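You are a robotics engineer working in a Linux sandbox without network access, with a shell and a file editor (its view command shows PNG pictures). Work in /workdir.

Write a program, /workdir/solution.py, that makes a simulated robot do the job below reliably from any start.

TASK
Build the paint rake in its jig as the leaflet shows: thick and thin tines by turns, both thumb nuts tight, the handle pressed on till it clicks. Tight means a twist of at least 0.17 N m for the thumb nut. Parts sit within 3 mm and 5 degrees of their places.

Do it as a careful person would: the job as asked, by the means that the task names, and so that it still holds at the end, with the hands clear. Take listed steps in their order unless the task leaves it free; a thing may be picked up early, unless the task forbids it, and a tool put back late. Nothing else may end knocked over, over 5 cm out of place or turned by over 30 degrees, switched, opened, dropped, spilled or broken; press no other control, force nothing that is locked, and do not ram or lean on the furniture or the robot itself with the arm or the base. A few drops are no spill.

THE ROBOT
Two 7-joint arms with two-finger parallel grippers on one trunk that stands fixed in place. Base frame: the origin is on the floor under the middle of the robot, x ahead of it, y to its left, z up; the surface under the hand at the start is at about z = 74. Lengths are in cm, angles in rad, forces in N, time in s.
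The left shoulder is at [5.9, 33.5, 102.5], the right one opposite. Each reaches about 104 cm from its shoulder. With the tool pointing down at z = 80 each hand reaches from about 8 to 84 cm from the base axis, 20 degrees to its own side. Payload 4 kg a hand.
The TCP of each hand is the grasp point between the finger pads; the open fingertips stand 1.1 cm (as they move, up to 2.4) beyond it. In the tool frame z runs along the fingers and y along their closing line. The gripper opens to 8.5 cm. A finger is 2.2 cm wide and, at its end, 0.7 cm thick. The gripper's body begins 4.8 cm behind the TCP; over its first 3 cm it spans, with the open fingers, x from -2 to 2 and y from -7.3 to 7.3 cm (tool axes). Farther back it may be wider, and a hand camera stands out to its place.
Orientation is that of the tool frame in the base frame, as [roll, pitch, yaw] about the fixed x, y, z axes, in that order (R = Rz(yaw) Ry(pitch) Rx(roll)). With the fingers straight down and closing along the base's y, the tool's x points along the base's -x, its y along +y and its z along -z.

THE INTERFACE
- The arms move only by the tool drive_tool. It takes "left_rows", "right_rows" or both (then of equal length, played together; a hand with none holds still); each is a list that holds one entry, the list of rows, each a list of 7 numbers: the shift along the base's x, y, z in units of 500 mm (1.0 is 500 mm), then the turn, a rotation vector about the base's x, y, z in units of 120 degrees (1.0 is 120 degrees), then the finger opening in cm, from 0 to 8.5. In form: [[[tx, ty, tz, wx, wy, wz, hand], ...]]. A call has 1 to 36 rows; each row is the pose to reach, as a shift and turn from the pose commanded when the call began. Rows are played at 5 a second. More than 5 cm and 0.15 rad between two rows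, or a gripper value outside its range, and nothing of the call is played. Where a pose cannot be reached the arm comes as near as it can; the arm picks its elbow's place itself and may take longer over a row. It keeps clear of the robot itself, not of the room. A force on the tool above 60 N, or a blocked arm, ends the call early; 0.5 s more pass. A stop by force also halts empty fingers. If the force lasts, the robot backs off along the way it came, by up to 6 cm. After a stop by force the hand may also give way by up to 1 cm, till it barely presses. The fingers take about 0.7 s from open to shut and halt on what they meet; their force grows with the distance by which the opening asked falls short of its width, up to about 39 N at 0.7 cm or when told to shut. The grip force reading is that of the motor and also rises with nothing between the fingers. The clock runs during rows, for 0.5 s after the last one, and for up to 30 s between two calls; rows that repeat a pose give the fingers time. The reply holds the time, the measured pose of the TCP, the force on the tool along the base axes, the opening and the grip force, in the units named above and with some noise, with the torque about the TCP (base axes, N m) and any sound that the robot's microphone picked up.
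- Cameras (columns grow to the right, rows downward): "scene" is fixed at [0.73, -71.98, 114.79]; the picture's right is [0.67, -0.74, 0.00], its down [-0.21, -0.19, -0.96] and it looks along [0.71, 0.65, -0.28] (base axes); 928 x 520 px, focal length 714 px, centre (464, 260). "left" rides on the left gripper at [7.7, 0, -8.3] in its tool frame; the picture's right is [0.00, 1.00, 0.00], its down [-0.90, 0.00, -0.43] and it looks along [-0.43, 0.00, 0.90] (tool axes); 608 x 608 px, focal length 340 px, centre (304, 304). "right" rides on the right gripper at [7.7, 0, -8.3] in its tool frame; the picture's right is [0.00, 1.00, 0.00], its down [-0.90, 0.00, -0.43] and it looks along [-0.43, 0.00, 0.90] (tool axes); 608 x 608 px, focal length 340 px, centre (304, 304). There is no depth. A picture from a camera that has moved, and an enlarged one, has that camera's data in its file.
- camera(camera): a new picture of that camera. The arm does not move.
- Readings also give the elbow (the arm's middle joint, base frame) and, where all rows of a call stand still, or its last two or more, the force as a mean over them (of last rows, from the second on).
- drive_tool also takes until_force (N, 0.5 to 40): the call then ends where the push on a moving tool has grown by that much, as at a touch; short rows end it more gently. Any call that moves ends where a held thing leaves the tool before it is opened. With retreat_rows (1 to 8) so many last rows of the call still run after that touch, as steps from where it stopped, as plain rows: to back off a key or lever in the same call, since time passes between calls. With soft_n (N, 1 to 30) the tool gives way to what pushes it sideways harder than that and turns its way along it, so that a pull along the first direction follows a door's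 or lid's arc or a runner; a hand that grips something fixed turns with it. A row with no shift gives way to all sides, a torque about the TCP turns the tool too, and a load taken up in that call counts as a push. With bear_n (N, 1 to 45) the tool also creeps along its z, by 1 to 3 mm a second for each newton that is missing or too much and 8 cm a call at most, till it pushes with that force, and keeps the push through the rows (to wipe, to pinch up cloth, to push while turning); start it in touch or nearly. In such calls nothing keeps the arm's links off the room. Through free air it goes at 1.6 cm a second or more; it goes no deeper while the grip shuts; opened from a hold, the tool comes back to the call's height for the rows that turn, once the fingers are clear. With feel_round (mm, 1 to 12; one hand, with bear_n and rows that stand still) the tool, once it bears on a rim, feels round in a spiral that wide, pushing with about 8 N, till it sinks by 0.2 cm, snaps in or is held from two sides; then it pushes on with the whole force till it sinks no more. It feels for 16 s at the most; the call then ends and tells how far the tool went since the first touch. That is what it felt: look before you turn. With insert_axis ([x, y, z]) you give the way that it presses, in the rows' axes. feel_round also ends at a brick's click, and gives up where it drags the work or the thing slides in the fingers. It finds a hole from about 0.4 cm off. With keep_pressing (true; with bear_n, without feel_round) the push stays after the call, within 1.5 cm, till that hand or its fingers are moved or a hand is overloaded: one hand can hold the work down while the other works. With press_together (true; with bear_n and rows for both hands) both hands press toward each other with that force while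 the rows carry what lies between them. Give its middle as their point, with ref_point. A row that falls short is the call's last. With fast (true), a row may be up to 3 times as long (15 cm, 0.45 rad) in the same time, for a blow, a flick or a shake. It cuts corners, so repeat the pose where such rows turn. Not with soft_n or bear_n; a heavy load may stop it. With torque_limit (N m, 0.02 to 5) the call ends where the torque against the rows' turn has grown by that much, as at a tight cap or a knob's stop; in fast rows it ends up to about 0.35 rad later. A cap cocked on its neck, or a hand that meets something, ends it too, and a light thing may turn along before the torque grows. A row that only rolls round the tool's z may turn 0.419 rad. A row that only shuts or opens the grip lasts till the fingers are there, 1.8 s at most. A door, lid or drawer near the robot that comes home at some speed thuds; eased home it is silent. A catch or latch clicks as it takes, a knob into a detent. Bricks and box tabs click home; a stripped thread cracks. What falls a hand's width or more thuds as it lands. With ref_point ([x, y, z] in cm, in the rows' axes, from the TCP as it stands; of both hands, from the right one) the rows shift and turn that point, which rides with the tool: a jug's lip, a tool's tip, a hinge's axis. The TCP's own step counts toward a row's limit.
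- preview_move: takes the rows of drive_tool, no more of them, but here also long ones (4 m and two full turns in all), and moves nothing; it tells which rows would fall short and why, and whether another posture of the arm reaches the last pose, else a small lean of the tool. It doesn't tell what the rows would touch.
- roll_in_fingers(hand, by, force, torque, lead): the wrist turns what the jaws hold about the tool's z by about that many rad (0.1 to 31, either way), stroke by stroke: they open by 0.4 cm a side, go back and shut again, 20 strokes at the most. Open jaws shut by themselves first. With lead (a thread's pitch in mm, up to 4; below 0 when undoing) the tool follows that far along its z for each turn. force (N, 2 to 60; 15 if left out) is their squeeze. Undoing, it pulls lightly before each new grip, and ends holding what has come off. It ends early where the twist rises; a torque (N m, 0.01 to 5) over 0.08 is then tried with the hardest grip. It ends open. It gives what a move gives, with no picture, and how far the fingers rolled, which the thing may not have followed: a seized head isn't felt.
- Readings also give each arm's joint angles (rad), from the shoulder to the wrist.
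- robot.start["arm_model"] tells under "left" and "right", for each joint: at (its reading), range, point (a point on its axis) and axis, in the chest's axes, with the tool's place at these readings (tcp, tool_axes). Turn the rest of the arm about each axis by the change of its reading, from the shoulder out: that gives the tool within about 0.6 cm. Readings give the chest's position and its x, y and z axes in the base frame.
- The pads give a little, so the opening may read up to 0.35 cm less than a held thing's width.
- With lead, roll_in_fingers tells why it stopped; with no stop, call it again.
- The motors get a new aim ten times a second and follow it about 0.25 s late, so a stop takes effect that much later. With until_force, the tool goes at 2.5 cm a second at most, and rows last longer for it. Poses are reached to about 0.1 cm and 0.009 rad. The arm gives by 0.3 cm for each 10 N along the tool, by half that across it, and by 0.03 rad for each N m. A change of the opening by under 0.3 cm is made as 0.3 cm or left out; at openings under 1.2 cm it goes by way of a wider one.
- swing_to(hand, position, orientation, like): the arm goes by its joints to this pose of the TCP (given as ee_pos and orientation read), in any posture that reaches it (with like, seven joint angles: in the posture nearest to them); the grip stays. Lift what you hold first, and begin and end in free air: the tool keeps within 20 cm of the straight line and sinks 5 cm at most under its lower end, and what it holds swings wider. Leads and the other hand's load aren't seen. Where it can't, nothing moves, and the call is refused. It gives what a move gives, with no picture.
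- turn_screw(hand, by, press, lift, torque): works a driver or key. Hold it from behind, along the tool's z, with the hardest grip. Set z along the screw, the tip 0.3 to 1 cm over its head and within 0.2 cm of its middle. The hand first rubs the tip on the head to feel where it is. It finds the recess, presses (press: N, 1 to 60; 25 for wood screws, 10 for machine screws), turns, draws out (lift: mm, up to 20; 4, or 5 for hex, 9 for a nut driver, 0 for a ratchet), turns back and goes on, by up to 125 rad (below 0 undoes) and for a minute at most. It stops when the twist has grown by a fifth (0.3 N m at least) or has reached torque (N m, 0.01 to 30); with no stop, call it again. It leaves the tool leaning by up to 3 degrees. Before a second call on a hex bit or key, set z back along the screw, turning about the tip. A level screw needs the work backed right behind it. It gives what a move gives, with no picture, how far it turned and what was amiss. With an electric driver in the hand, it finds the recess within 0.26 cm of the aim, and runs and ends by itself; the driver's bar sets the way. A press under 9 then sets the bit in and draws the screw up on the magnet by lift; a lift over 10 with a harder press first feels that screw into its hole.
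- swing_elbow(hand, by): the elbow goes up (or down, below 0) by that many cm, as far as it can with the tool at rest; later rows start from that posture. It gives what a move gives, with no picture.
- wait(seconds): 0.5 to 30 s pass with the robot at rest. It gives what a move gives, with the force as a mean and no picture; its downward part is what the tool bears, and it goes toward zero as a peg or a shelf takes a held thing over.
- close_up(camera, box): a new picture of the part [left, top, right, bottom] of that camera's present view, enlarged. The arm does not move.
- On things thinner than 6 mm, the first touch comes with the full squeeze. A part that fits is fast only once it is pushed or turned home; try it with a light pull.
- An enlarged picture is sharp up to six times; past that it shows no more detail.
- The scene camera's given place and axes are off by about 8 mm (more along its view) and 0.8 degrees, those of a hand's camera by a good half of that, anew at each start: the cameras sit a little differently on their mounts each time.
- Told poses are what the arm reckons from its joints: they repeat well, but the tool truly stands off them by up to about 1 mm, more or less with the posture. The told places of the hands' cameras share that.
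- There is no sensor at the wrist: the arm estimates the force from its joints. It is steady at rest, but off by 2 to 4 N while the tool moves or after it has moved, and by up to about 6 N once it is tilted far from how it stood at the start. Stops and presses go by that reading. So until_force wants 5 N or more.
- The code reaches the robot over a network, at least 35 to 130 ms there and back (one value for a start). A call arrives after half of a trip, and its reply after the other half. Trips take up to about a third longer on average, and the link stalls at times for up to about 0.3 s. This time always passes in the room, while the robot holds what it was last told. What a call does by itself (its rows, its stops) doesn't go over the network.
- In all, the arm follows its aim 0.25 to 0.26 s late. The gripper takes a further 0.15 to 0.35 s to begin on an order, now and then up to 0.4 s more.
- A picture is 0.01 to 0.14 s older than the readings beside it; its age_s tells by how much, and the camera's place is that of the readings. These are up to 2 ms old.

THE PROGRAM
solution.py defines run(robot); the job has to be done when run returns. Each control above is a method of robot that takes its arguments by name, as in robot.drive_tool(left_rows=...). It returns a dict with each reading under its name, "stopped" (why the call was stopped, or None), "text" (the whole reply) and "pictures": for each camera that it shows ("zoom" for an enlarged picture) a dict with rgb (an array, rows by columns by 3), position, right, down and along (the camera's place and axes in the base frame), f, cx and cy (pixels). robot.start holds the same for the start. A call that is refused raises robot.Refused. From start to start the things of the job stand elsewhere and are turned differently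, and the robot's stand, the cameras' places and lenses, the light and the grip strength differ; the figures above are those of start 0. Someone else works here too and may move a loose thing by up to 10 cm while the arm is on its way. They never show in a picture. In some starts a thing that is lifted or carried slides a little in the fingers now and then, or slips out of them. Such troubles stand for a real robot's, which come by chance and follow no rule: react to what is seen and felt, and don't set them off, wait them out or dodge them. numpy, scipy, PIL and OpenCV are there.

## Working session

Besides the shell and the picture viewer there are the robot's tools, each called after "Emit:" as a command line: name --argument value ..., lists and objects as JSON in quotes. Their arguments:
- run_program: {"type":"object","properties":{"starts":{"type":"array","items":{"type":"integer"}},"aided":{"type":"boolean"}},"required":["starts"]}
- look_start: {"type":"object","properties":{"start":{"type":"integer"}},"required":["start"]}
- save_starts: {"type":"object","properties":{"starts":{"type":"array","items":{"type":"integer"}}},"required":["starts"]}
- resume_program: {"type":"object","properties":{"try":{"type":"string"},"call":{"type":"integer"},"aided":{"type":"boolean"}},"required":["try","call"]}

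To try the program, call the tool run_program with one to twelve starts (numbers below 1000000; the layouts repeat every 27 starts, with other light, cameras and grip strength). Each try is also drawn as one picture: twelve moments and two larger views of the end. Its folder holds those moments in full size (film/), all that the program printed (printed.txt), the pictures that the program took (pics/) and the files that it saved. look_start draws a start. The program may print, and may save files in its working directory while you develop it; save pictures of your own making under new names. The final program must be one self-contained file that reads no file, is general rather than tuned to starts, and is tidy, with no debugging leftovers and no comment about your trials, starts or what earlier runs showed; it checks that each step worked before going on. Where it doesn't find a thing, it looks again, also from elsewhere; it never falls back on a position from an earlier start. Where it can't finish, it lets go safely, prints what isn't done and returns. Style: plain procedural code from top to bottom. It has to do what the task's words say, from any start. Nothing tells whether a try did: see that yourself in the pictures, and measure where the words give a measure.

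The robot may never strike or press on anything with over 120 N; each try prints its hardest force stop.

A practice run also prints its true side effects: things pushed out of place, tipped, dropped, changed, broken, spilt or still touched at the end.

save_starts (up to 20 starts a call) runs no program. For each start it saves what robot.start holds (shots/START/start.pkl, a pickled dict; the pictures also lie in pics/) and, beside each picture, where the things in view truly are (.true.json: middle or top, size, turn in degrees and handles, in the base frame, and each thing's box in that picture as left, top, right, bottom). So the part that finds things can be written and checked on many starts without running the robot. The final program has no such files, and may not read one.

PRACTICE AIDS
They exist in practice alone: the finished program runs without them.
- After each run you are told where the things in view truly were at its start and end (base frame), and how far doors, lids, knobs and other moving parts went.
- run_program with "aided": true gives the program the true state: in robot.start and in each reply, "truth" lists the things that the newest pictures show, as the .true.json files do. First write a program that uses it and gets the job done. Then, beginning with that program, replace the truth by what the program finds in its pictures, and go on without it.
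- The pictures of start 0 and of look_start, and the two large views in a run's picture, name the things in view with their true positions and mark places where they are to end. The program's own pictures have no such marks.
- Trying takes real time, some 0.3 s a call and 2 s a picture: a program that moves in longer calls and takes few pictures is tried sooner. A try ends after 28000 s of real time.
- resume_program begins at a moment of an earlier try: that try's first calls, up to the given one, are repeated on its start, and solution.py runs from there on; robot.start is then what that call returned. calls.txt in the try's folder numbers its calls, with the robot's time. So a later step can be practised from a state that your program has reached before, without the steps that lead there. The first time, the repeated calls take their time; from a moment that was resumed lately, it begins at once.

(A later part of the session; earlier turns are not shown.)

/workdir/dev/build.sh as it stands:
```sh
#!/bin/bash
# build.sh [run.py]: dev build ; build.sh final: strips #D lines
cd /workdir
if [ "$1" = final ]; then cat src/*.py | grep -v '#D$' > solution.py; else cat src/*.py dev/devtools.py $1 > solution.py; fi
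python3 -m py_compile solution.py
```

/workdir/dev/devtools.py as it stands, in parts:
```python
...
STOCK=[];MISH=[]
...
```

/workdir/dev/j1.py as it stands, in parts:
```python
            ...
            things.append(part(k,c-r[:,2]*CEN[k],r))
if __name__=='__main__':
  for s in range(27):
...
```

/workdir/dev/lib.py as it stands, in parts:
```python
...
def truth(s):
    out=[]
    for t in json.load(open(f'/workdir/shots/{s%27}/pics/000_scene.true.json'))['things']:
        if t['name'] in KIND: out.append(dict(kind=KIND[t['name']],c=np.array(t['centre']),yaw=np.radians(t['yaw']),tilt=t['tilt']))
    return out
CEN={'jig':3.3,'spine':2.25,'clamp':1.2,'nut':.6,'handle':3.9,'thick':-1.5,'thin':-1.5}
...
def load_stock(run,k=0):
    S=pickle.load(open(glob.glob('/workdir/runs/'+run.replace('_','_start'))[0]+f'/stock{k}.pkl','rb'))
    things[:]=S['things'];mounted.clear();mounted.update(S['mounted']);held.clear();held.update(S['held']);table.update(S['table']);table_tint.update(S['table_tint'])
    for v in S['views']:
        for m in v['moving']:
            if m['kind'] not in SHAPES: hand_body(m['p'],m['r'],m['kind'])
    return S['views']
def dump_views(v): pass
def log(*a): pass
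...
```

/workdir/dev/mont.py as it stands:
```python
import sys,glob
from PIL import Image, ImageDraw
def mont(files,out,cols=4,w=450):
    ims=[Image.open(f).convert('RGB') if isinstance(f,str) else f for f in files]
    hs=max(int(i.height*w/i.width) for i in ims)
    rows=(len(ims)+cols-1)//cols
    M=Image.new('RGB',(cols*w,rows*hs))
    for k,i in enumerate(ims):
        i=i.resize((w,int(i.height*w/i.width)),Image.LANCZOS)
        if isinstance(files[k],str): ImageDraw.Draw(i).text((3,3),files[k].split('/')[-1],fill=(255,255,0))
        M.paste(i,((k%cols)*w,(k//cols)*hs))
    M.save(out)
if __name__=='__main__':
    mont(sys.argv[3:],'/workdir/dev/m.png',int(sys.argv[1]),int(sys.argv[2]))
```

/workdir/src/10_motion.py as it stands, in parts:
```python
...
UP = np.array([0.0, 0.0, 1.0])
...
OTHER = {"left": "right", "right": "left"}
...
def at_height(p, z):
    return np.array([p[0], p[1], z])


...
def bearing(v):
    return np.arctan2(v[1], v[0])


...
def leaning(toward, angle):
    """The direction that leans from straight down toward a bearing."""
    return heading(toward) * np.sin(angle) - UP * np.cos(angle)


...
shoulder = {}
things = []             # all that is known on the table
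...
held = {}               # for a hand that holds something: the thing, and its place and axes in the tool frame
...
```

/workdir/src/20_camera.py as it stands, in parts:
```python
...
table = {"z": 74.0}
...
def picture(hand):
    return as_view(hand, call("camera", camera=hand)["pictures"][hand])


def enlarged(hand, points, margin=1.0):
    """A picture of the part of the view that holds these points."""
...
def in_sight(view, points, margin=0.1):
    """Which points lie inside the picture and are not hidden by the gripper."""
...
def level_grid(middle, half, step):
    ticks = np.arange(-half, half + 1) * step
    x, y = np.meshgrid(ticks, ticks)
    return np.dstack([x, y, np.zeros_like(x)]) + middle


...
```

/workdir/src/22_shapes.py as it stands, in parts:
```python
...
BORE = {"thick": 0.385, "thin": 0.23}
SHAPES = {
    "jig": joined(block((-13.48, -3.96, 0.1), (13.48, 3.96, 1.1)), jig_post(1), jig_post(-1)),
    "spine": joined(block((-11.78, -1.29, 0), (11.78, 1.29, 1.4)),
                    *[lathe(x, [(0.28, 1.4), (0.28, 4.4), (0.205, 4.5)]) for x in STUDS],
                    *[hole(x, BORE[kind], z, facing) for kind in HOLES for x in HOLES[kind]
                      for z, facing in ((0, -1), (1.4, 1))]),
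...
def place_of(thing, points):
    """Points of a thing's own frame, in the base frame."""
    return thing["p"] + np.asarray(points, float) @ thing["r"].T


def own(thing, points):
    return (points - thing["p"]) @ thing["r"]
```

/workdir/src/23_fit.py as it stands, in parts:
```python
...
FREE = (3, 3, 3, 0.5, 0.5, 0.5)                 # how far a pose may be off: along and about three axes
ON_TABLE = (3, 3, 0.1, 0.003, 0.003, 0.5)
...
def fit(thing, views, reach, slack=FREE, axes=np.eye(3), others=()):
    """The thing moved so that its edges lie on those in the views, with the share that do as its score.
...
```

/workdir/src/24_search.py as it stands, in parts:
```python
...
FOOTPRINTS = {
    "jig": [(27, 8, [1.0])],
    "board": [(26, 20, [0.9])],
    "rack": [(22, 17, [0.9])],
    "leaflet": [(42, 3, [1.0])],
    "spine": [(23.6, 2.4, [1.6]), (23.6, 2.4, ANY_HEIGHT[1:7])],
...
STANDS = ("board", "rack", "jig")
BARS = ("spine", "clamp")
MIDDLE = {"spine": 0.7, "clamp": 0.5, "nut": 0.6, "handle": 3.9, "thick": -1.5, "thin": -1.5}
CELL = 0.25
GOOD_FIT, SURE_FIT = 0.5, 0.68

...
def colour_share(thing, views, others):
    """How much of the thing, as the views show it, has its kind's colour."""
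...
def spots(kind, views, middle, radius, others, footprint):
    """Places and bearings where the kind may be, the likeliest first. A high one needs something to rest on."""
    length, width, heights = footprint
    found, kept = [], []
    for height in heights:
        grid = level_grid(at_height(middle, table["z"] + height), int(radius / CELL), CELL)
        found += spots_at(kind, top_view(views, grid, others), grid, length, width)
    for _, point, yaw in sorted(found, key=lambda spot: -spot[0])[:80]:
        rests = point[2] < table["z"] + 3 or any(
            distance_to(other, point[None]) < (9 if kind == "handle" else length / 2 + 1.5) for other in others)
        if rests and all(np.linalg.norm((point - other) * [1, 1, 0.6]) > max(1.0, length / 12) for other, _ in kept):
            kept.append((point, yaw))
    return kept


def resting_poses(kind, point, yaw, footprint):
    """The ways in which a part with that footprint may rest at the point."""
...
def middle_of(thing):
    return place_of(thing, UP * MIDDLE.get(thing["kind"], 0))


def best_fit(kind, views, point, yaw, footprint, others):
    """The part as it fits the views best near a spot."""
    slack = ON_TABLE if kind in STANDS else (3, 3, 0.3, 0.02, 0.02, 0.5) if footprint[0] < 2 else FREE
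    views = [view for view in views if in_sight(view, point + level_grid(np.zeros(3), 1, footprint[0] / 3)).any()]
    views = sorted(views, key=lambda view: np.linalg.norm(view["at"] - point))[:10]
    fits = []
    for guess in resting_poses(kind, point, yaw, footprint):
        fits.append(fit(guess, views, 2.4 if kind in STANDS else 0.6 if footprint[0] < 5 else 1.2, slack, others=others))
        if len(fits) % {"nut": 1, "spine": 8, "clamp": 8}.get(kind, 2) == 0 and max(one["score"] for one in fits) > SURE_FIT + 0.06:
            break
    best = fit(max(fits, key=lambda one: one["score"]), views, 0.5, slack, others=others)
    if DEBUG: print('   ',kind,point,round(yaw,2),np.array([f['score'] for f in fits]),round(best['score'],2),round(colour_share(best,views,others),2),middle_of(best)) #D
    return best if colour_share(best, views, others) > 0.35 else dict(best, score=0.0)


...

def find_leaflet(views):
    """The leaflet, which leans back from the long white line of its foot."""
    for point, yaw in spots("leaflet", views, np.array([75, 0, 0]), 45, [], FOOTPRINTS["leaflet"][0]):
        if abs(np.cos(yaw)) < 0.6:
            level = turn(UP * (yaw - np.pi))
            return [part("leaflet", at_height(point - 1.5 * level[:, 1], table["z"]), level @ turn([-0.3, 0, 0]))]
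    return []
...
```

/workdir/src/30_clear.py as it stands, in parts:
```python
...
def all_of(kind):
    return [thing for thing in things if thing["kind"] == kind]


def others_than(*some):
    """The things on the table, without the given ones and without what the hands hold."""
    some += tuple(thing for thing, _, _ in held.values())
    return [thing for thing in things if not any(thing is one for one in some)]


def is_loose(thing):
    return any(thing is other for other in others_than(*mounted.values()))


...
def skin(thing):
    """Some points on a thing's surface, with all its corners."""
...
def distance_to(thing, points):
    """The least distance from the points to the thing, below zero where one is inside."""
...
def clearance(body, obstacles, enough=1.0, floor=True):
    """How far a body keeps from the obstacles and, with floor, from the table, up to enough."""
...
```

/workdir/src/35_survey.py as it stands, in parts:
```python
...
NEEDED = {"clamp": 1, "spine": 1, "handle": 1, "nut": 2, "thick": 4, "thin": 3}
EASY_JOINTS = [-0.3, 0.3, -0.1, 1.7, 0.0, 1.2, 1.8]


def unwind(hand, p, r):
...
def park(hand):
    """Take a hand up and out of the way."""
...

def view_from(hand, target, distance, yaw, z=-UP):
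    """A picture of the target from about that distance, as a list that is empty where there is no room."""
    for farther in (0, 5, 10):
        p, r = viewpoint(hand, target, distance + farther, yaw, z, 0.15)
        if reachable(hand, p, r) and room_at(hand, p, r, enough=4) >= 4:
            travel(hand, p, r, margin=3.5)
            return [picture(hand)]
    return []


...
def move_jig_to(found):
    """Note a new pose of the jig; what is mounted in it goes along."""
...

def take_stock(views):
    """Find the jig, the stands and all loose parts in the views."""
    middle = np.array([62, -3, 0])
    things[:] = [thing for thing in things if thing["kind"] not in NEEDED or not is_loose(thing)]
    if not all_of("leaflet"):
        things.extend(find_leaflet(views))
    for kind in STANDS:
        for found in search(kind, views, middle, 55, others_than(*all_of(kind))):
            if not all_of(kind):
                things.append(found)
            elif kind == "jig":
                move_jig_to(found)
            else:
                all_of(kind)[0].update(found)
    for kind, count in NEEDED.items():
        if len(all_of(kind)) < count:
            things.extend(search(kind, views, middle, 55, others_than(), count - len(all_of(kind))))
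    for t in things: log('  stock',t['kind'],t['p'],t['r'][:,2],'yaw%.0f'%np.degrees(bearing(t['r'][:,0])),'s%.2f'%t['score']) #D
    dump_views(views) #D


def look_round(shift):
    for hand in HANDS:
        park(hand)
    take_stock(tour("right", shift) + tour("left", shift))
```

```bash
cd /workdir; cat dev/devtools.py dev/r3.py dev/lib.py dev/d3.py
```

```text
import pickle,time
np.set_printoptions(precision=2,suppress=True,linewidth=200)
NOTES=[];LOGF=open('log.txt','w')
def log(*a): print(*a,file=LOGF,flush=True)
ELB=open('elbow.txt','w')
def swivel(h):
    p,r=tool(h); n=unit(p-31*r[:,2]-shoulder[h]); e=np.array(now[h+'_elbow'])-shoulder[h]; up=UP-n*n[2]
    return np.degrees(np.arctan2(SIDE[h]*np.cross(e,up)@n,e@up))
def trace(control,arguments,reply):
    h='left' if 'left_rows' in arguments or arguments.get('hand')=='left' else 'right'
    print(control[:5],'%.0f'%now['t'],h,tool(h)[0].round(0),'z',tool(h)[1][:,2].round(1),'elbow',np.round(now[h+'_elbow']),'sw %.0f'%swivel(h),'tw %.2f'%twist(h,*tool(h)),np.array(now[h+'_joint angles']).round(1),file=ELB,flush=True)
    extra=[l for l in reply['text'].split('\n') if not l.startswith(('left_','right_','chest','t:')) and 'joints allow' not in l and 'so far' not in l]
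    h='left' if 'left_rows' in arguments or arguments.get('hand')=='left' else 'right'
    opts={k:v for k,v in arguments.items() if not k.endswith('rows')}
    if extra or opts or reply['stopped']: log('  call',control,opts,'t',now['t'],h,tool(h)[0],'F',force(h),'op',opening(h),(reply['stopped'] or '')[:60],extra)
def note(tag,old,new,axes=np.eye(3),views=None):
    log('t%.0f'%now['t'],tag,old['kind'],'p',new['p'],'d',(new['p']-old['p'])@axes,'rot',np.degrees(turn_between(old['r'],new['r'])@axes),'s%.2f n%d'%(new['score'],new.get('count',0)),'#%d'%len(NOTES))
    if views is None:
        import sys
        views=sys._getframe(1).f_locals['views']
    NOTES.append(1)
    pickle.dump(dict(tag=tag,old=dict(old),new=dict(new),views=[{k:({} if k=='blurred' else v) for k,v in w.items() if k!='tint'} for w in views],things=[dict(t) for t in others_than(old)]),open('n%03d.pkl'%(len(NOTES)-1),'wb'))
def begin(bot):
    global robot
    robot=bot
    if 'right' not in bot.start.get('pictures',{}): bot.start['pictures']={h:{'f':340.} for h in HANDS}
    now.update({k:v for k,v in bot.start.items() if k!='pictures'})
    for h in HANDS:
        asked[h]=8.5 if opening(h)>8.3 else (0 if now[h+'_finger_force']>10 else opening(h))
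        shoulder[h]=np.array([5.9,33.5*SIDE[h],102.5])
STOCK=[];MISH=[]
def dump_views(views):
    pickle.dump(dict(views=[{k:({} if k=='blurred' else v) for k,v in w.items() if k!='tint'} for w in views],things=things,mounted=mounted,held=held,table=table,table_tint=table_tint),open('stock%d.pkl'%len(STOCK),'wb')); STOCK.append(1)
def give_up_early():
    MISH.append(1); save_state('state%d.pkl'%len(MISH))
    if len(MISH)>=MAX_MISHAPS: raise Trouble('dev stop')
MAX_MISHAPS=4
def save_state(name):
    pickle.dump(dict(things=things,mounted=mounted,held=held,mount=mount,told_mount=told_mount,table=table,table_tint=table_tint,asked=asked),open(name,'wb'))
def load_state(name):
    S=pickle.load(open(name,'rb'))
    things.extend(S['things']);held.update(S['held']);mounted.update(S.get('mounted',{}));mount.update(S['mount']);told_mount.update(S['told_mount']);table.update(S['table']);table_tint.update(S['table_tint']);asked.update(S['asked'])

class Saboteur:
    """Lets a held thing go after a set carrying distance (dev only)."""
    def __init__(s,bot): s.bot=bot; s.left=None; s.next=lambda kind:None; s.cur=None; s.truth={}
    def __getattr__(s,n): return getattr(s.bot,n)
    def camera(s,**kw):
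        rep=s.bot.camera(**kw)
        T=rep.get('truth')
        if T:
            T=T['things'] if isinstance(T,dict) and 'things' in T else T
            if isinstance(T,dict): T=sum([v['things'] if isinstance(v,dict) else v for v in T.values()],[])
            for t in T: s.truth[t['name'],tuple(np.round(t.get('centre',[0,0,0]),0))]=t
        return rep
    def drive_tool(s,**kw):
        if len(held)==1:
            (hand,(thing,_,_)),=held.items()
            if thing is not s.cur: s.cur=thing; s.left=s.next(thing['kind'])
            if s.left is not None and list(kw)==[hand+'_rows']:
                rows=np.array(kw[hand+'_rows'][0]); d=np.cumsum(np.linalg.norm(np.diff(np.vstack([np.zeros(3),rows[:,:3]*50]),axis=0),axis=1))
                if d[-1]>s.left:
                    k=int(np.argmax(d>s.left)); rows=rows[:k+3]; rows[max(k-1,0):,6]=opening(hand)+1.2
                    s.bot.drive_tool(**{hand+'_rows':[rows.tolist()]})
                    rep=s.bot.drive_tool(**{hand+'_rows':[[[0,0,0,0,0,0,rows[-1,6]]]]})
                    log('SABOTAGE',thing['kind'],np.array(rep[hand+'_ee_pos'])); print('drop',thing['kind'],np.array(rep[hand+'_ee_pos']).round(0))
                    asked[hand]=rows[-1,6]; s.left=None; s.cur=None
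                    return dict(rep,stopped='the held thing left the tool')
                s.left-=d[-1]
        return s.bot.drive_tool(**kw)
real_run=run
def run(bot):
    real_run(bot); save_state('state.pkl')
import glob,pickle,json,sys,time
sys.path.insert(0,'/workdir/dev')
for f in sorted(glob.glob('/workdir/src/*.py')): exec(compile(open(f).read(),f,'exec'))
from PIL import Image
from mont import mont
np.set_printoptions(precision=2,suppress=True,linewidth=200)
for h in HANDS: shoulder[h]=np.array([5.9,33.5*SIDE[h],102.5])
KIND={'rake jig':'jig','rake spine':'spine','clamp bar':'clamp','thumb nut':'nut','rake handle':'handle','thick tine':'thick','thin tine':'thin'}
def truth(s):
    out=[]
    for t in json.load(open(f'/workdir/shots/{s%27}/pics/000_scene.true.json'))['things']:
        if t['name'] in KIND: out.append(dict(kind=KIND[t['name']],c=np.array(t['centre']),yaw=np.radians(t['yaw']),tilt=t['tilt']))
    return out
CEN={'jig':3.3,'spine':2.25,'clamp':1.2,'nut':.6,'handle':3.9,'thick':-1.5,'thin':-1.5}
def draw(view,things,pad=25,size=450,gain=1.5,others=()):
    P=np.vstack([visible_edges(t,view,[o for o in list(things)+list(others) if o is not t])[0] for t in things])
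    if len(P)<4: return None
    uv=project(view,P); c=(uv.min(0)+uv.max(0))/2; h=np.ptp(uv,axis=0).max()/2+pad; s=size/2/h
    M=np.array([[s,0,size/2-s*c[0]],[0,s,size/2-s*c[1]]])
    im=np.clip(cv2.warpAffine(view['rgb'],M,(size,size),flags=cv2.INTER_CUBIC).astype(float)*gain,0,255).astype(np.uint8)
    for q in (uv-c)*s+size/2: cv2.circle(im,(int(q[0]*16),int(q[1]*16)),14,(0,255,0),-1,cv2.LINE_AA,4)
    return Image.fromarray(im)
SURV={0:'008_start0',**{s:f'009_start{s}' for s in (2,5,6,16,17,19,22,23)}}
def survey_views(s):
    S=pickle.load(open(f'/workdir/runs/{SURV[s]}/survey.pkl','rb')); return [dict(v,moving=[]) for v in S['right']+S['left']]
CAL0={'right':np.array([-0.1544,0.354,0.3127,-0.0017,-0.0088,-0.0044]),'left':np.array([-0.045,0.09,0.356,-0.0008,-0.006,0.0005])}
def log_views(run):
    out=[]
    for l in pickle.load(open(f'/workdir/runs/{run}/log.pkl','rb')):
        h=l['hand']
        if h=='scene': out.append(None);continue
        now[h+'_ee_pos']=l['pose'][0];now[h+'_orientation']=Rotation.from_matrix(l['pose'][1]).as_euler('xyz');now[h+'_opening']=l.get('gap',8.5)
        mount[h]=CAL0[h];out.append(as_view(h,l['pic']))
    return out
def load_stock(run,k=0):
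    S=pickle.load(open(glob.glob('/workdir/runs/'+run.replace('_','_start'))[0]+f'/stock{k}.pkl','rb'))
    things[:]=S['things'];mounted.clear();mounted.update(S['mounted']);held.clear();held.update(S['held']);table.update(S['table']);table_tint.update(S['table_tint'])
    for v in S['views']:
        for m in v['moving']:
            if m['kind'] not in SHAPES: hand_body(m['p'],m['r'],m['kind'])
    return S['views']
def dump_views(v): pass
def log(*a): pass
def note(*a): pass
def load_drop(s):
    run=f'/workdir/runs/024_start{s}'; k=len(glob.glob(run+'/stock*.pkl'))-1
    views=load_stock(f'024_{s}',k)
    T=[dict(kind=KIND[t['name']],c=np.array(t['centre']),yaw=np.radians(t['yaw']),tilt=t['tilt']) for t in pickle.load(open(run+'/truth.pkl','rb')) if t['name'] in KIND]
    U=[]
    for t in T:
        if not any(u['kind']==t['kind'] and np.linalg.norm(u['c']-t['c'])<0.5 for u in U): U.append(t)
    return views,U
def crops(views,c,n=3,half=4.5,size=200):
    out=[]
    vs=[v for v in views if in_sight(v,c[None],0.5)[0]]
    for v in sorted(vs,key=lambda v:np.linalg.norm(v['at']-c))[:n]:
        uv=project(v,c); h=half*v['f']/depth_of(v,c); s=size/2/h
        out.append(Image.fromarray(cv2.warpAffine(v['rgb'],np.array([[s,0,size/2-s*uv[0]],[0,s,size/2-s*uv[1]]]),(size,size),flags=cv2.INTER_CUBIC)))
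    return out+[Image.new('RGB',(size,size))]*(n-len(out))
exec(open('/workdir/dev/lib.py').read())
DEBUG=len(sys.argv)>2
for s in eval(sys.argv[1]):
    views,T=load_drop(s)
    t0=time.time(); take_stock(views); print(s,'time %.0f'%(time.time()-t0))
    left=[t for t in things if t['kind'] in MIDDLE]
    for t in T:
        if t['kind']=='jig': continue
        m=min([x for x in left if x['kind']==t['kind']],key=lambda x:np.linalg.norm(place_of(x,UP*CEN[x['kind']])-t['c']),default=None)
        d=None if m is None else place_of(m,UP*CEN[m['kind']])-t['c']
        if m is None or np.linalg.norm(d)>1.5: print('  MISSED',t['kind'],t['c'],t['tilt']); continue
        left[:]=[x for x in left if x is not m]
        print('  ',t['kind'],t['c'],d,'tilt',t['tilt'],round(np.degrees(np.arccos(m['r'][2,2]))),'s%.2f'%m['score'])
    for x in left: print('  FALSE',x['kind'],x['p'],x['score'])
    pickle.dump(dict(things=things,mounted=mounted,table=table),open(f'/workdir/dev/scene{s}.pkl','wb'))
```

```bash
cd /workdir; cat > dev/d4.py <<'EOF'
exec(open('/workdir/dev/lib.py').read())
DEBUG=len(sys.argv)>2
def report(T,brief=True):
    left=[t for t in things if t['kind'] in MIDDLE]; line=[]
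    for t in T:
        if t['kind']=='jig': continue
        m=min([x for x in left if x['kind']==t['kind']],key=lambda x:np.linalg.norm(place_of(x,UP*CEN[x['kind']])-t['c']),default=None)
        d=None if m is None else place_of(m,UP*CEN[m['kind']])-t['c']
        if m is None or np.linalg.norm(d)>1.5: print('  MISSED',t['kind'],t['c'],t['tilt']); continue
        left[:]=[x for x in left if x is not m]
        tilt=np.degrees(np.arccos(np.clip(m['r'][2,2],-1,1)))
        if min(abs(tilt-t['tilt']),abs(180-tilt-t['tilt']) if t['kind']=='nut' else 99)>12: print('  TILT',t['kind'],t['c'],d,t['tilt'],round(tilt),'s%.2f'%m['score'])
        line.append('%s %.2f'%(t['kind'][:4],m['score']))
    for x in left: print('  FALSE',x['kind'],x['p'],round(x['score'],2))
    print('  ',' '.join(line),[t['kind'] for t in things if t['kind'] not in MIDDLE])
if __name__=='__main__':
  for run in sys.argv[1].split(','):
    s=int(run.split('_')[1])
    views=load_stock(run,0); things[:]=[]
    t0=time.time(); take_stock(views); print(run,'time %.0f'%(time.time()-t0))
    report(truth(s))
EOF
(python3 dev/d4.py 017_27,017_28,017_30,017_32 > dev/o1.txt 2>&1 &) ; python3 dev/d4.py 024_33,024_35,024_37,024_38; sleep 3; cat dev/o1.txt
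```

```text
024_33 time 18
   spin 0.84 thic 0.87 thin 0.76 thic 0.85 thin 0.80 thic 0.88 thin 0.79 thic 0.88 clam 0.82 nut 0.82 nut 0.71 hand 0.73 ['leaflet', 'board', 'rack', 'jig']
024_35 time 16
  TILT clamp [ 67.8 -32.9  76.1] [-0.07  0.07 -1.43] 0 180 s0.83
   spin 0.81 thic 0.86 thin 0.74 thic 0.83 thin 0.77 thic 0.84 thin 0.77 thic 0.84 clam 0.83 nut 0.76 nut 0.82 hand 0.77 ['leaflet', 'board', 'rack', 'jig']
024_37 time 15
  TILT clamp [ 65.8 -21.8  76.1] [ 0.08  0.07 -1.46] 0 178 s0.82
   spin 0.82 thic 0.85 thin 0.79 thic 0.86 thin 0.75 thic 0.83 thin 0.76 thic 0.86 clam 0.82 nut 0.76 nut 0.78 hand 0.85 ['leaflet', 'board', 'rack', 'jig']
024_38 time 13
  MISSED spine [ 55.9 -36.3  77.1] 0
  TILT clamp [ 61.7 -25.1  76.1] [-0.01  0.01 -1.42] 0 180 s0.87
  FALSE spine [ 55.85 -36.31  76.3 ] 0.86
   thic 0.85 thin 0.82 thic 0.85 thin 0.72 thic 0.86 thin 0.84 thic 0.86 clam 0.87 nut 0.79 nut 0.80 hand 0.79 ['leaflet', 'board', 'rack', 'jig']
```

View /workdir/shots/17/pics/000_scene.png

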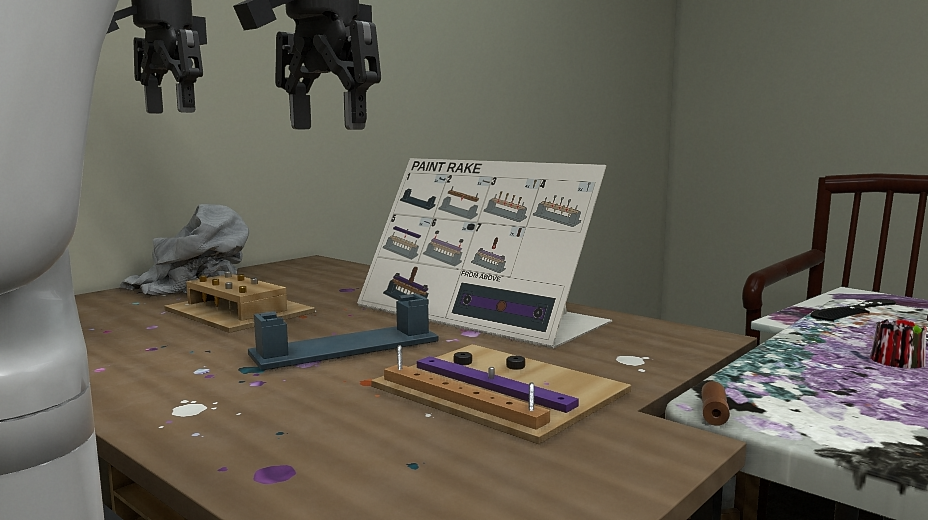

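```bash
cd /workdir; cat dev/o1.txt; python3 - <<'EOF'
import json
for t in json.load(open('shots/17/pics/000_scene.true.json'))['things']:
    print({k:v for k,v in t.items() if k in('name','centre','size','yaw','tilt')})
EOF
```

```text
017_27 time 15
  MISSED spine [ 53.3 -31.8  77.1] 0
  TILT clamp [ 59.1 -32.2  76.1] [ 0.01 -0.01 -1.41] 0 180 s0.88
  FALSE spine [ 53.28 -31.85  76.27] 0.87
   thic 0.89 thin 0.76 thic 0.86 thin 0.80 thic 0.87 thin 0.82 thic 0.87 clam 0.88 nut 0.85 nut 0.77 hand 0.81 ['leaflet', 'board', 'rack', 'jig']
017_28 time 14
  MISSED spine [ 55.3 -23.1  77.1] 0
  TILT clamp [ 61.1 -26.8  76.1] [ 0.05 -0.01 -1.48] 0 179 s0.89
  FALSE spine [ 55.34 -23.12  76.2 ] 0.89
   thic 0.88 thin 0.77 thic 0.86 thin 0.77 thic 0.85 thin 0.77 thic 0.86 clam 0.89 nut 0.85 nut 0.86 hand 0.82 ['leaflet', 'board', 'rack', 'jig']
017_30 time 25
  MISSED spine [ 58.7 -22.4  77.1] 0
  MISSED clamp [ 65.6 -20.7  76.1] 0
  FALSE clamp [ 65.59 -20.64  75.78] 0.87
  FALSE spine [ 58.67 -22.4   76.19] 0.86
   thic 0.81 thin 0.74 thic 0.83 thin 0.66 thic 0.79 thin 0.76 thic 0.83 nut 0.79 nut 0.81 hand 0.83 ['leaflet', 'board', 'rack', 'jig']
017_32 time 12
  TILT clamp [ 60.9 -29.9  76.1] [-0.03 -0.09 -1.36] 0 179 s0.86
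   spin 0.72 thic 0.88 thin 0.78 thic 0.87 thin 0.77 thic 0.88 thin 0.81 thic 0.88 clam 0.86 nut 0.83 nut 0.83 hand 0.78 ['leaflet', 'board', 'rack', 'jig']
{'name': 'rake jig', 'centre': [58.9, 1.1, 77.3], 'size': [27.0, 8.0, 6.6], 'yaw': -19.0, 'tilt': 0}
{'name': 'rake spine', 'centre': [53.7, -26.5, 77.1], 'size': [23.6, 2.6, 4.5], 'yaw': -89.0, 'tilt': 0}
{'name': 'thick tine', 'centre': [57.5, 26.4, 77.6], 'size': [1.2, 1.2, 5.0], 'yaw': -90.0, 'tilt': 0}
{'name': 'thin tine', 'centre': [62.5, 39.6, 77.6], 'size': [1.2, 1.2, 5.0], 'yaw': -90.0, 'tilt': 0}
{'name': 'thick tine', 'centre': [57.5, 39.6, 77.6], 'size': [1.2, 1.2, 5.0], 'yaw': -90.0, 'tilt': 0}
{'name': 'thin tine', 'centre': [62.5, 30.8, 77.6], 'size': [1.2, 1.2, 5.0], 'yaw': -90.0, 'tilt': 0}
{'name': 'thick tine', 'centre': [62.5, 35.2, 77.6], 'size': [1.2, 1.2, 5.0], 'yaw': -90.0, 'tilt': 0}
{'name': 'thin tine', 'centre': [57.5, 30.8, 77.6], 'size': [1.2, 1.2, 5.0], 'yaw': -90.0, 'tilt': 0}
{'name': 'thick tine', 'centre': [57.5, 35.2, 77.6], 'size': [1.2, 1.2, 5.0], 'yaw': -90.0, 'tilt': 0}
{'name': 'clamp bar', 'centre': [59.5, -26.4, 76.1], 'size': [23.6, 2.6, 2.4], 'yaw': -89.0, 'tilt': 0}
{'name': 'thumb nut', 'centre': [63.8, -17.9, 75.5], 'size': [2.5, 2.4, 1.2], 'yaw': 39.0, 'tilt': 0}
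{'name': 'thumb nut', 'centre': [67.1, -24.3, 75.5], 'size': [2.5, 2.4, 1.2], 'yaw': -89.0, 'tilt': 0}
{'name': 'rake handle', 'centre': [71.6, -49.7, 75.4], 'size': [2.8, 2.8, 7.8], 'yaw': -67.0, 'tilt': 91}
{'name': 'parts board', 'centre': [61.2, -26.4, 74.4], 'size': [26.0, 20.0, 0.9], 'yaw': -89.0, 'tilt': 0}
{'name': 'parts board', 'centre': [60.5, 33.0, 76.5], 'size': [22.0, 17.0, 5.1], 'yaw': -90.0, 'tilt': 0}
```

```bash
cd /workdir; python3 - <<'EOF'
import re
p='src/24_search.py'; s=open(p).read()
s=s.replace("GOOD_FIT, SURE_FIT = 0.5, 0.68","POOR_FIT, GOOD_FIT, SURE_FIT = 0.4, 0.5, 0.7")
a=s.index("def best_fit("); b=s.index("def find_leaflet(")
s=s[:a]+'''def could_rest(thing, others):
    """Whether a part in this pose neither floats nor reaches into the table or a stand."""
    points = skin(thing)
    ground = np.full(len(points), table["z"])
    for stand in [other for other in others if other["kind"] in STANDS]:
        for low, high, _ in SHAPES[stand["kind"]]["solids"]:
            over = (abs(own(stand, points) - (low + high) / 2) < (high - low) / 2 - 0.4)[:, :2].all(axis=1)
            ground[over] = np.maximum(ground[over], stand["p"][2] + high[2])
    in_hole = thing["kind"] in BORE and thing["r"][2, 2] > 0.95
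    return (in_hole or (ground - points[:, 2]).max() < 0.7) and clearance(thing, others) < 0.8


def best_fit(kind, views, point, yaw, footprint, others):
    """The part as it fits the views best near a spot."""
    slack = ON_TABLE if kind in STANDS else (3, 3, 0.3, 0.02, 0.02, 0.5) if footprint[0] < 2 else FREE
    views = [view for view in views if in_sight(view, point + level_grid(np.zeros(3), 1, footprint[0] / 3)).any()]
    views = sorted(views, key=lambda view: np.linalg.norm(view["at"] - point))[:10]
    reach = 2.4 if kind in STANDS else 0.6 if footprint[0] < 5 else 1.2
    fits = []
    for guess in resting_poses(kind, point, yaw, footprint):
        found = fit(guess, views, reach, slack, others=others)
        fits.append(found if kind in STANDS or could_rest(found, others) else dict(found, score=0.0))
        best = max(fits, key=lambda one: one["score"])
        if len(fits) % {"nut": 1, "spine": 8, "clamp": 8}.get(kind, 2) == 0 and best["score"] > SURE_FIT + 0.04:
            break
    if best["score"]:
        best = fit(best, views, 0.5, slack, others=others)
    if DEBUG: print('   ',kind,point,round(yaw,2),np.array([f['score'] for f in fits]),round(best['score'],2),round(colour_share(best,views,others),2),middle_of(best)) #D
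    return best if colour_share(best, views, others) > 0.35 else dict(best, score=0.0)


def is_known(thing, others):
    """Whether one of the other parts already takes this one's place."""
    return any(distance_to(other, middle_of(thing)[None]) < 0.2 for other in others if other["kind"] in MIDDLE
               and (other["kind"] in BORE or thing["kind"] not in BORE))


def search(kind, views, middle, radius, others, count=1):
    """Things of a kind that seem to be within the radius, the best fitting first; ends once count are sure."""
    found = []
    for footprint in FOOTPRINTS[kind]:
        for point, yaw in spots(kind, views, middle, radius, others, footprint)[:count + 5]:
            sure = [thing for thing in found if thing["score"] > SURE_FIT]
            if len(sure) < count and all(distance_to(thing, point[None]) > 0.3 for thing in sure):
                near = [other for other in others + sure if np.linalg.norm(other["p"] - point) < 40]
                thing = best_fit(kind, views, point, yaw, footprint, near)
                if thing["score"] > POOR_FIT and (kind in STANDS or not is_known(thing, others + sure)):
                    found.append(thing)
        if sum(thing["score"] > SURE_FIT for thing in found) >= count:
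            break
    return sorted(found, key=lambda thing: -thing["score"])


'''+s[b:]
open(p,'w').write(s)

p='src/35_survey.py'; s=open(p).read()
s=s.replace('''def view_from(hand, target, distance, yaw, z=-UP):
    """A picture of the target from about that distance, as a list that is empty where there is no room."""''','''def view_from(hand, target, distance, yaw, z=-UP, radius=None):
    """A picture from about that distance, cut to a radius round the target, as a list that is empty without room."""''')
s=s.replace("return [picture(hand)]\n    return []","return [enlarged(hand, target, radius) if radius else picture(hand)]\n    return []")
a=s.index("def take_stock("); b=s.index("def look_round(")
s=s[:a]+'''def look_closer(kind, target, radius):
    """Search a small place in enlarged pictures from several sides; gives the part, if there, as a list."""
    hand = "left" if target[1] > 0 else "right"
    outward = bearing(target - shoulder[hand])
    radius += FOOTPRINTS[kind][-1][0] / 2
    park(OTHER[hand])
    views = [view for side, lean in ((0, 0), (1.6, 0.4), (0, 0.4), (-1.6, 0.4), (3.1, 0.3))
             for view in view_from(hand, target, 24, outward + 0.6 * np.sin(side), leaning(outward + side, lean), radius)]
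    park(hand)
    found = search(kind, views, target, radius, others_than()) if len(views) > 1 else []
    log('  closer',kind,target,radius,len(views),[(t['p'].round(1),round(t['score'],2)) for t in found]); dump_views(views,'close') #D
    return [thing for thing in found[:1] if thing["score"] > GOOD_FIT + 0.1]


def missing(kind):
    return NEEDED[kind] - len(all_of(kind))


def take_stock(views):
    """Find the jig, the stands and all loose parts in the views; look closer where one seems to be or last was."""
    middle = np.array([62, -3, 0])
    last_seen.extend(thing for thing in things if thing["kind"] in NEEDED and is_loose(thing))
    things[:] = others_than(*last_seen) + [thing for thing, _, _ in held.values()]
    if not all_of("leaflet"):
        things.extend(find_leaflet(views))
    for kind in STANDS:
        for found in search(kind, views, middle, 55, others_than(*all_of(kind)))[:1]:
            if found["score"] < GOOD_FIT:
                continue
            if not all_of(kind):
                things.append(found)
            elif kind == "jig":
                move_jig_to(found)
            else:
                all_of(kind)[0].update(found)
    dump_views(views) #D
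    doubts = []
    for kind in filter(missing, NEEDED):
        found = search(kind, views, middle, 55, others_than(), missing(kind))
        doubts += [(thing, middle_of(thing), 3) for thing in found[:missing(kind) + 2]]
        things.extend(thing for thing in found if thing["score"] > SURE_FIT)
    last_seen[:] = [thing for thing in last_seen if missing(thing["kind"]) and not is_known(thing, things)]
    doubts += [(thing, at_height(middle_of(thing), table["z"] + 2), 12) for thing in last_seen[::-1][:4]]
    looked_at = []
    for thing, place, radius in doubts:
        if missing(thing["kind"]) and not is_known(thing, things + looked_at):
            things.extend(look_closer(thing["kind"], place, radius))
            looked_at.append(thing)
    for t in things: log('  stock',t['kind'],t['p'],t['r'][:,2],'yaw%.0f'%np.degrees(bearing(t['r'][:,0])),'s%.2f'%t['score']) #D


'''+s[b:]
s=s.replace('''EASY_JOINTS = [-0.3, 0.3, -0.1, 1.7, 0.0, 1.2, 1.8]
''','''EASY_JOINTS = [-0.3, 0.3, -0.1, 1.7, 0.0, 1.2, 1.8]
last_seen = []      # parts that have gone missing, as they last were
''')
open(p,'w').write(s)
p='dev/devtools.py'; s=open(p).read()
s=s.replace("def dump_views(views):","def dump_views(views,name='stock'):").replace("open('stock%d.pkl'%len(STOCK),'wb')","open(name+'%d.pkl'%len(STOCK),'wb')")
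open(p,'w').write(s)
p='dev/lib.py'; s=open(p).read()
s=s.replace("def dump_views(v): pass","def dump_views(*v): pass\ndef look_closer(kind,target,radius): print('   closer',kind,target,radius); return []")
open(p,'w').write(s)
EOF
(python3 dev/d4.py 017_27,017_28,017_30,017_32,024_35,024_38 > dev/o1.txt 2>&1 &) ; python3 dev/d3.py 33,35,37,38 | grep -v '^   \(thick\|nut\|handle\|spine\|thin\).*s0.[789]'; cat dev/o1.txt
```

```text
   closer clamp [ 65.27 -28.91  76.1 ] 3
   closer thin [66.82 23.92 77.77] 3
   closer thin [49.81 -9.23 74.3 ] 3
   closer thin [58.9   7.95 74.27] 3
   closer thin [ 88.8  -26.54  75.6 ] 3
   closer thin [85.49  1.01 75.26] 3
33 time 47
  MISSED thin [68.1 25.2 79.5] 82
  MISSED thin [58.8  7.8 74.4] 82
  MISSED thin [49.8 -9.2 74.4] 82
  MISSED clamp [ 65.9 -29.   76.2] 90
  MISSED nut [63.6 -4.  74.6] 0
  FALSE nut [114.5    8.06  75.25] 0.8132034339672806
   closer thin [59.57 10.76 74.59] 3
   closer thin [ 51.21 -10.58  80.83] 3
   closer thin [ 70.99 -54.51  75.22] 3
   closer thin [81.36 -8.4  75.75] 3
35 time 24
  MISSED thin [64.8 27.4 79.5] 82
  MISSED thin [59.6 10.7 74.4] 82
   clamp [ 67.9 -32.9  76.1] [-0.11  0.05 -0.06] tilt 0 0 s0.80
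   closer nut [ 82.13 -38.01  75.34] 3
   closer nut [ 79.79 -45.89  75.02] 3
   closer thin [55.92 42.99 75.07] 3
   closer thin [57.78 18.2  74.6 ] 3
   closer thin [63.6  23.08 74.46] 3
   closer thin [ 71.05 -46.19  75.17] 3
37 time 32
  MISSED thin [57.5 18.3 74.4] 82
   clamp [ 60.  -12.1  77.3] [ 0.05  0.04 -1.42] tilt 0 178 s0.82
  MISSED nut [ 60.4 -12.4  75.5] 0
  MISSED thin [55.8 42.9 75. ] 69
  MISSED thin [63.4 23.1 74.4] 82
   closer clamp [52.52  1.24 79.66] 3
   closer clamp [51.93  2.02 77.52] 3
   closer clamp [51.87  2.2  75.47] 3
   closer nut [ 77.58 -43.17  75.93] 3
   closer nut [ 67.17 -42.85  75.22] 3
   closer thin [62.48 30.69 77.61] 3
   closer thin [ 66.47 -51.43  74.33] 3
   closer thin [57.97 31.37 77.82] 3
   closer thin [ 91.92 -21.41  75.5 ] 3
38 time 47
  MISSED thin [58.6 33.3 79.5] 82
  MISSED thin [62.5 30.8 77.6] 0
  MISSED thin [55.5 14.8 75.1] 65
  MISSED clamp [52.5  1.9 78.2] 158
  MISSED nut [52.  -1.9 74.6] 0
017_27 time 14
   spin 0.87 thic 0.89 thin 0.76 thic 0.86 thin 0.80 thic 0.87 thin 0.82 thic 0.87 clam 0.84 nut 0.85 nut 0.77 hand 0.81 ['leaflet', 'board', 'rack', 'jig']
017_28 time 18
   spin 0.87 thic 0.88 thin 0.77 thic 0.86 thin 0.77 thic 0.85 thin 0.77 thic 0.86 clam 0.84 nut 0.85 nut 0.86 hand 0.82 ['leaflet', 'board', 'rack', 'jig']
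   closer thin [67.42 35.91 77.55] 3
   closer thin [ 92.58 -18.33  74.64] 3
017_30 time 28
  MISSED thin [67.5 35.8 77.6] 0
   spin 0.85 thic 0.81 thin 0.74 thic 0.83 thic 0.79 thin 0.76 thic 0.83 clam 0.85 nut 0.79 nut 0.81 hand 0.83 ['leaflet', 'board', 'rack', 'jig']
017_32 time 14
   spin 0.72 thic 0.88 thin 0.78 thic 0.87 thin 0.77 thic 0.88 thin 0.81 thic 0.88 clam 0.85 nut 0.83 nut 0.83 hand 0.78 ['leaflet', 'board', 'rack', 'jig']
024_35 time 14
   spin 0.81 thic 0.86 thin 0.74 thic 0.83 thin 0.77 thic 0.84 thin 0.77 thic 0.84 clam 0.83 nut 0.76 nut 0.82 hand 0.77 ['leaflet', 'board', 'rack', 'jig']
024_38 time 13
   spin 0.84 thic 0.85 thin 0.82 thic 0.85 thin 0.72 thic 0.86 thin 0.84 thic 0.86 clam 0.82 nut 0.79 nut 0.80 hand 0.79 ['leaflet', 'board', 'rack', 'jig']
```

```bash
cd /workdir; python3 - <<'EOF'
p='src/24_search.py'; s=open(p).read()
s=s.replace('''        if rests and all(np.linalg.norm((point - other) * [1, 1, 0.6])''','''        near = kind not in MIDDLE or np.hypot(point[0], abs(point[1]) - shoulder["left"][1]) < 88
        if rests and near and all(np.linalg.norm((point - other) * [1, 1, 0.6])''')
s=s.replace('''        best = max(fits, key=lambda one: one["score"])
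''','''        best = max(fits, key=lambda one: one["score"] - 0.06 * (kind in BARS and one["r"][2, 2] < -0.9))
''')
open(p,'w').write(s)
EOF
dev/build.sh dev/r3.py
```

```text
(no output)
```

Emit:
run_program --starts '[39,40,41,42]'

```text
start 39: the program ran to its end; ended at 1074 s after 588 calls; force stops 0; side effects: none; picture: runs/027_start39/film.png
truly, at the start (base frame, cm): rake jig middle [61.4, 6.1, 77.3], turned 176.0 degrees; rake spine middle [60.9, -33.8, 77.1], turned -84.0 degrees; thick tine middle [62.5, 21.4, 77.6], turned -90.0 degrees; thick tine middle [62.5, 34.6, 77.6], turned -90.0 degrees; thin tine middle [67.5, 25.8, 77.6], turned -90.0 degrees; thick tine middle [67.5, 30.2, 77.6], turned -90.0 degrees; thin tine middle [62.5, 25.8, 77.6], turned -90.0 degrees; thick tine middle [62.5, 30.2, 77.6], turned -90.0 degrees; clamp bar middle [68.1, -30.0, 76.1], turned -78.0 degrees; thumb nut middle [73.1, -18.8, 75.2], turned -64.0 degrees; thumb nut middle [76.7, -26.2, 75.5], turned 144.0 degrees; rake handle middle [76.0, -40.9, 76.3], turned -93.0 degrees; parts board middle [65.5, 28.0, 76.5], turned -90.0 degrees; paint-stained t-shirt middle [71.0, 53.5, 79.4], its own corners (two of the hem, then the upper outer ends) [[73.1, 62.9, 74.2], [72.7, 59.2, 74.1], [63.2, 63.4, 76.1], [69.4, 63.0, 74.2]], the middle of its top edge [71.1, 48.6, 83.9], 12% lying open
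truly, at the end (base frame, cm): rake jig middle [60.5, 6.2, 77.3], turned 175.0 degrees; rake spine middle [60.4, 6.2, 82.0], turned 175.0 degrees; thick tine middle [67.6, 5.6, 79.7], turned -44.0 degrees; thin tine middle [55.6, 6.6, 79.7], turned -49.0 degrees; thick tine middle [53.2, 6.8, 79.7], turned -53.0 degrees; thin tine middle [60.4, 6.2, 79.7], turned -50.0 degrees; thick tine middle [58.0, 6.4, 79.7], turned -50.0 degrees; thin tine middle [65.2, 5.8, 79.7], turned -48.0 degrees; thick tine middle [62.7, 6.0, 79.7], turned -50.0 degrees; clamp bar middle [60.4, 6.2, 83.4], turned 175.0 degrees; thumb nut middle [50.2, 7.0, 83.8], turned 103.0 degrees; thumb nut middle [70.6, 5.4, 83.8], turned 102.0 degrees; rake handle middle [60.4, 6.2, 87.1], turned -38.0 degrees; parts board middle [65.6, 28.0, 76.5], turned -90.0 degrees; parts board middle [68.3, -33.1, 74.4], turned -84.0 degrees; paint-stained t-shirt middle [71.0, 53.5, 79.4], its own corners (two of the hem, then the upper outer ends) [[73.1, 62.9, 74.2], [72.7, 59.2, 74.1], [63.2, 63.4, 76.1], [69.4, 63.0, 74.2]], the middle of its top edge [71.1, 48.6, 83.9], 12% lying open
The rake is built.

start 40: the program ran to its end; ended at 506 s after 262 calls; force stops 0; side effects: none; picture: runs/027_start40/film.png
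truly, at the start (base frame, cm): rake jig middle [60.0, 10.4, 77.3], turned -95.0 degrees; rake spine middle [60.3, -19.2, 77.1], turned -92.0 degrees; thick tine middle [62.5, 31.4, 77.6], turned -90.0 degrees; thin tine middle [67.5, 44.6, 77.6], turned -90.0 degrees; thick tine middle [62.5, 44.6, 77.6], turned -90.0 degrees; thin tine middle [67.5, 35.8, 77.6], turned -90.0 degrees; thick tine middle [67.5, 40.2, 77.6], turned -90.0 degrees; thin tine middle [62.5, 35.8, 77.6], turned -90.0 degrees; thick tine middle [62.5, 40.2, 77.6], turned -90.0 degrees; clamp bar middle [66.1, -19.4, 76.1], turned -92.0 degrees; thumb nut middle [76.7, -7.5, 75.5], turned -138.0 degrees; thumb nut middle [73.9, -17.6, 75.5], turned -92.0 degrees; rake handle middle [77.5, -37.5, 75.4], turned 93.0 degrees; parts board middle [65.5, 38.0, 76.5], turned -90.0 degrees; parts board middle [67.8, -19.4, 74.4], turned -92.0 degrees
truly, at the end (base frame, cm): rake jig middle [53.0, 10.9, 77.3], turned -90.0 degrees; rake spine middle [60.3, -19.2, 77.1], turned -92.0 degrees; thick tine middle [62.5, 31.4, 77.6], turned -90.0 degrees; thin tine middle [67.5, 35.8, 77.6], turned -90.0 degrees; thick tine middle [67.5, 40.2, 77.6], turned -90.0 degrees; thin tine middle [62.5, 35.8, 77.6], turned -90.0 degrees; thick tine middle [62.5, 40.2, 77.6], turned -90.0 degrees; clamp bar middle [66.1, -19.4, 76.1], turned -92.0 degrees; thumb nut middle [76.7, -7.5, 75.5], turned -138.0 degrees; thumb nut middle [73.9, -17.6, 75.5], turned -92.0 degrees; rake handle middle [77.5, -37.5, 75.4], turned 93.0 degrees; parts board middle [65.5, 38.0, 76.5], turned -90.0 degrees; parts board middle [67.8, -19.4, 74.4], turned -92.0 degrees; paint-stained t-shirt middle [71.0, 63.5, 79.4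], its own corners (two of the hem, then the upper outer ends) [[73.1, 72.8, 74.2], [72.8, 69.2, 74.1], [63.2, 73.3, 76.1], [69.4, 73.0, 74.2]], the middle of its top edge [71.2, 58.6, 83.9], 12% lying open
t130 ('spine', 0) the jig is not where it was
t245 ('spine', 0) the jig is not where it was
t386 ('spine', 0) the jig is not where it was
t500 ('spine', 0) the jig is not where it was
Stopped: dev stop. Not done: lay the spine in the jig; put in a thick tine; put in a thick tine; put in a thick tine; put in a thick tine; put in a thin tine; put in a thin tine; put in a thin tine; lay the clamp bar on; screw a thumb nut on; screw a thumb nut on; tighten the thumb nuts; press the handle on; slide the jig back to its place.

start 41: the program ran to its end; ended at 1039 s after 573 calls; force stops 0; side effects: none; picture: runs/027_start41/film.png
truly, at the start (base frame, cm): rake jig middle [55.9, 5.5, 77.3], turned -73.0 degrees; rake spine middle [54.0, -26.0, 77.1], turned -90.0 degrees; thick tine middle [57.5, 26.4, 77.6], turned -90.0 degrees; thin tine middle [62.5, 39.6, 77.6], turned -90.0 degrees; thick tine middle [57.5, 39.6, 77.6], turned -90.0 degrees; thin tine middle [62.5, 30.8, 77.6], turned -90.0 degrees; thick tine middle [62.5, 35.2, 77.6], turned -90.0 degrees; thin tine middle [57.5, 30.8, 77.6], turned -90.0 degrees; thick tine middle [57.5, 35.2, 77.6], turned -90.0 degrees; clamp bar middle [59.8, -26.0, 76.1], turned -90.0 degrees; thumb nut middle [71.3, -17.8, 75.5], turned 36.0 degrees; thumb nut middle [64.3, -23.0, 75.5], turned -46.0 degrees; rake handle middle [65.2, -34.9, 76.3], turned 176.0 degrees; parts board middle [60.5, 33.0, 76.5], turned -90.0 degrees; parts board middle [61.5, -26.0, 74.4], turned -90.0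 degrees; paint-stained t-shirt middle [66.0, 58.5, 79.4], its own corners (two of the hem, then the upper outer ends) [[68.1, 67.9, 74.2], [67.7, 64.2, 74.1], [58.2, 68.3, 76.1], [64.4, 68.0, 74.2]], the middle of its top edge [66.2, 53.6, 83.9], 12% lying open
truly, at the end (base frame, cm): rake jig middle [55.9, 5.5, 77.3], turned -73.0 degrees; rake spine middle [55.9, 5.5, 82.0], turned -73.0 degrees; thick tine middle [58.0, -1.3, 79.7], turned -118.0 degrees; thin tine middle [54.4, 10.1, 79.7], turned -118.0 degrees; thick tine middle [53.7, 12.5, 79.7], turned -116.0 degrees; thin tine middle [55.8, 5.6, 79.7], turned -118.0 degrees; thick tine middle [55.2, 7.9, 79.7], turned -112.0 degrees; thin tine middle [57.3, 1.0, 79.7], turned -117.0 degrees; thick tine middle [56.6, 3.3, 79.7], turned -118.0 degrees; clamp bar middle [55.8, 5.6, 83.4], turned -73.0 degrees; thumb nut middle [58.9, -4.2, 83.8], turned 15.0 degrees; thumb nut middle [52.8, 15.3, 83.8], turned -141.0 degrees; rake handle middle [55.8, 5.6, 87.1], turned -45.0 degrees; parts board middle [60.5, 33.0, 76.5], turned -90.0 degrees; parts board middle [61.5, -26.0, 74.4], turned -90.0 degrees; paint-stained t-shirt middle [66.0, 58.5, 79.4], its own corners (two of the hem, then the upper outer ends) [[68.1, 67.9, 74.2], [67.7, 64.2, 74.1], [58.2, 68.3, 76.1], [64.4, 68.0, 74.2]], the middle of its top edge [66.2, 53.6, 83.9], 12% lying open
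t101 ('spine', 0) the spine slipped out of the fingers
The rake is built.

start 42: the program ran to its end; ended at 1154 s after 606 calls; force stops 0; side effects: none; picture: runs/027_start42/film.png
truly, at the start (base frame, cm): rake jig middle [64.9, 5.4, 77.3], turned -147.0 degrees; rake spine middle [59.0, -21.0, 77.1], turned -90.0 degrees; thick tine middle [62.5, 31.4, 77.6], turned -90.0 degrees; thick tine middle [62.5, 44.6, 77.6], turned -90.0 degrees; thin tine middle [67.5, 35.8, 77.6], turned -90.0 degrees; thick tine middle [67.5, 40.2, 77.6], turned -90.0 degrees; thin tine middle [62.5, 35.8, 77.6], turned -90.0 degrees; thick tine middle [62.5, 40.2, 77.6], turned -90.0 degrees; clamp bar middle [64.8, -21.0, 76.1], turned -90.0 degrees; thumb nut middle [76.7, -8.0, 75.3], turned 132.0 degrees; thumb nut middle [70.1, -14.5, 75.5], turned 1.0 degrees; rake handle middle [77.2, -31.3, 76.1], turned -29.0 degrees; parts board middle [65.5, 38.0, 76.5], turned -90.0 degrees; parts board middle [66.5, -21.0, 74.4], turned -90.0 degrees
truly, at the end (base frame, cm): rake jig middle [64.5, 5.4, 77.3], turned -147.0 degrees; rake spine middle [64.4, 5.3, 82.0], turned -147.0 degrees; thick tine middle [62.4, 4.0, 79.7], turned -18.0 degrees; clamp bar middle [64.3, 5.3, 83.4], turned -147.0 degrees; thumb nut middle [72.9, 10.9, 83.8], turned 6.0 degrees; thumb nut middle [55.9, -0.3, 83.8], turned -6.0 degrees; rake handle middle [64.4, 5.3, 87.1], turned -97.0 degrees; parts board middle [65.5, 38.0, 76.5], turned -90.0 degrees; parts board middle [66.5, -21.0, 74.4], turned -90.0 degrees; paint-stained t-shirt middle [71.0, 63.5, 79.4], its own corners (two of the hem, then the upper outer ends) [[73.1, 72.8, 74.2], [72.8, 69.2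, 74.1], [63.2, 73.3, 76.1], [69.4, 73.0, 74.2]], the middle of its top edge [71.2, 58.6, 83.9], 12% lying open
solution.py:1183: RuntimeWarning: invalid value encountered in arccos
  cost = 3 * np.arccos(-z[2]) + 6 * askew + 3 * (not ready_to_mount(thing, r)) + 0.3 * x[1] * SIDE[hand]
The rake is built.
```

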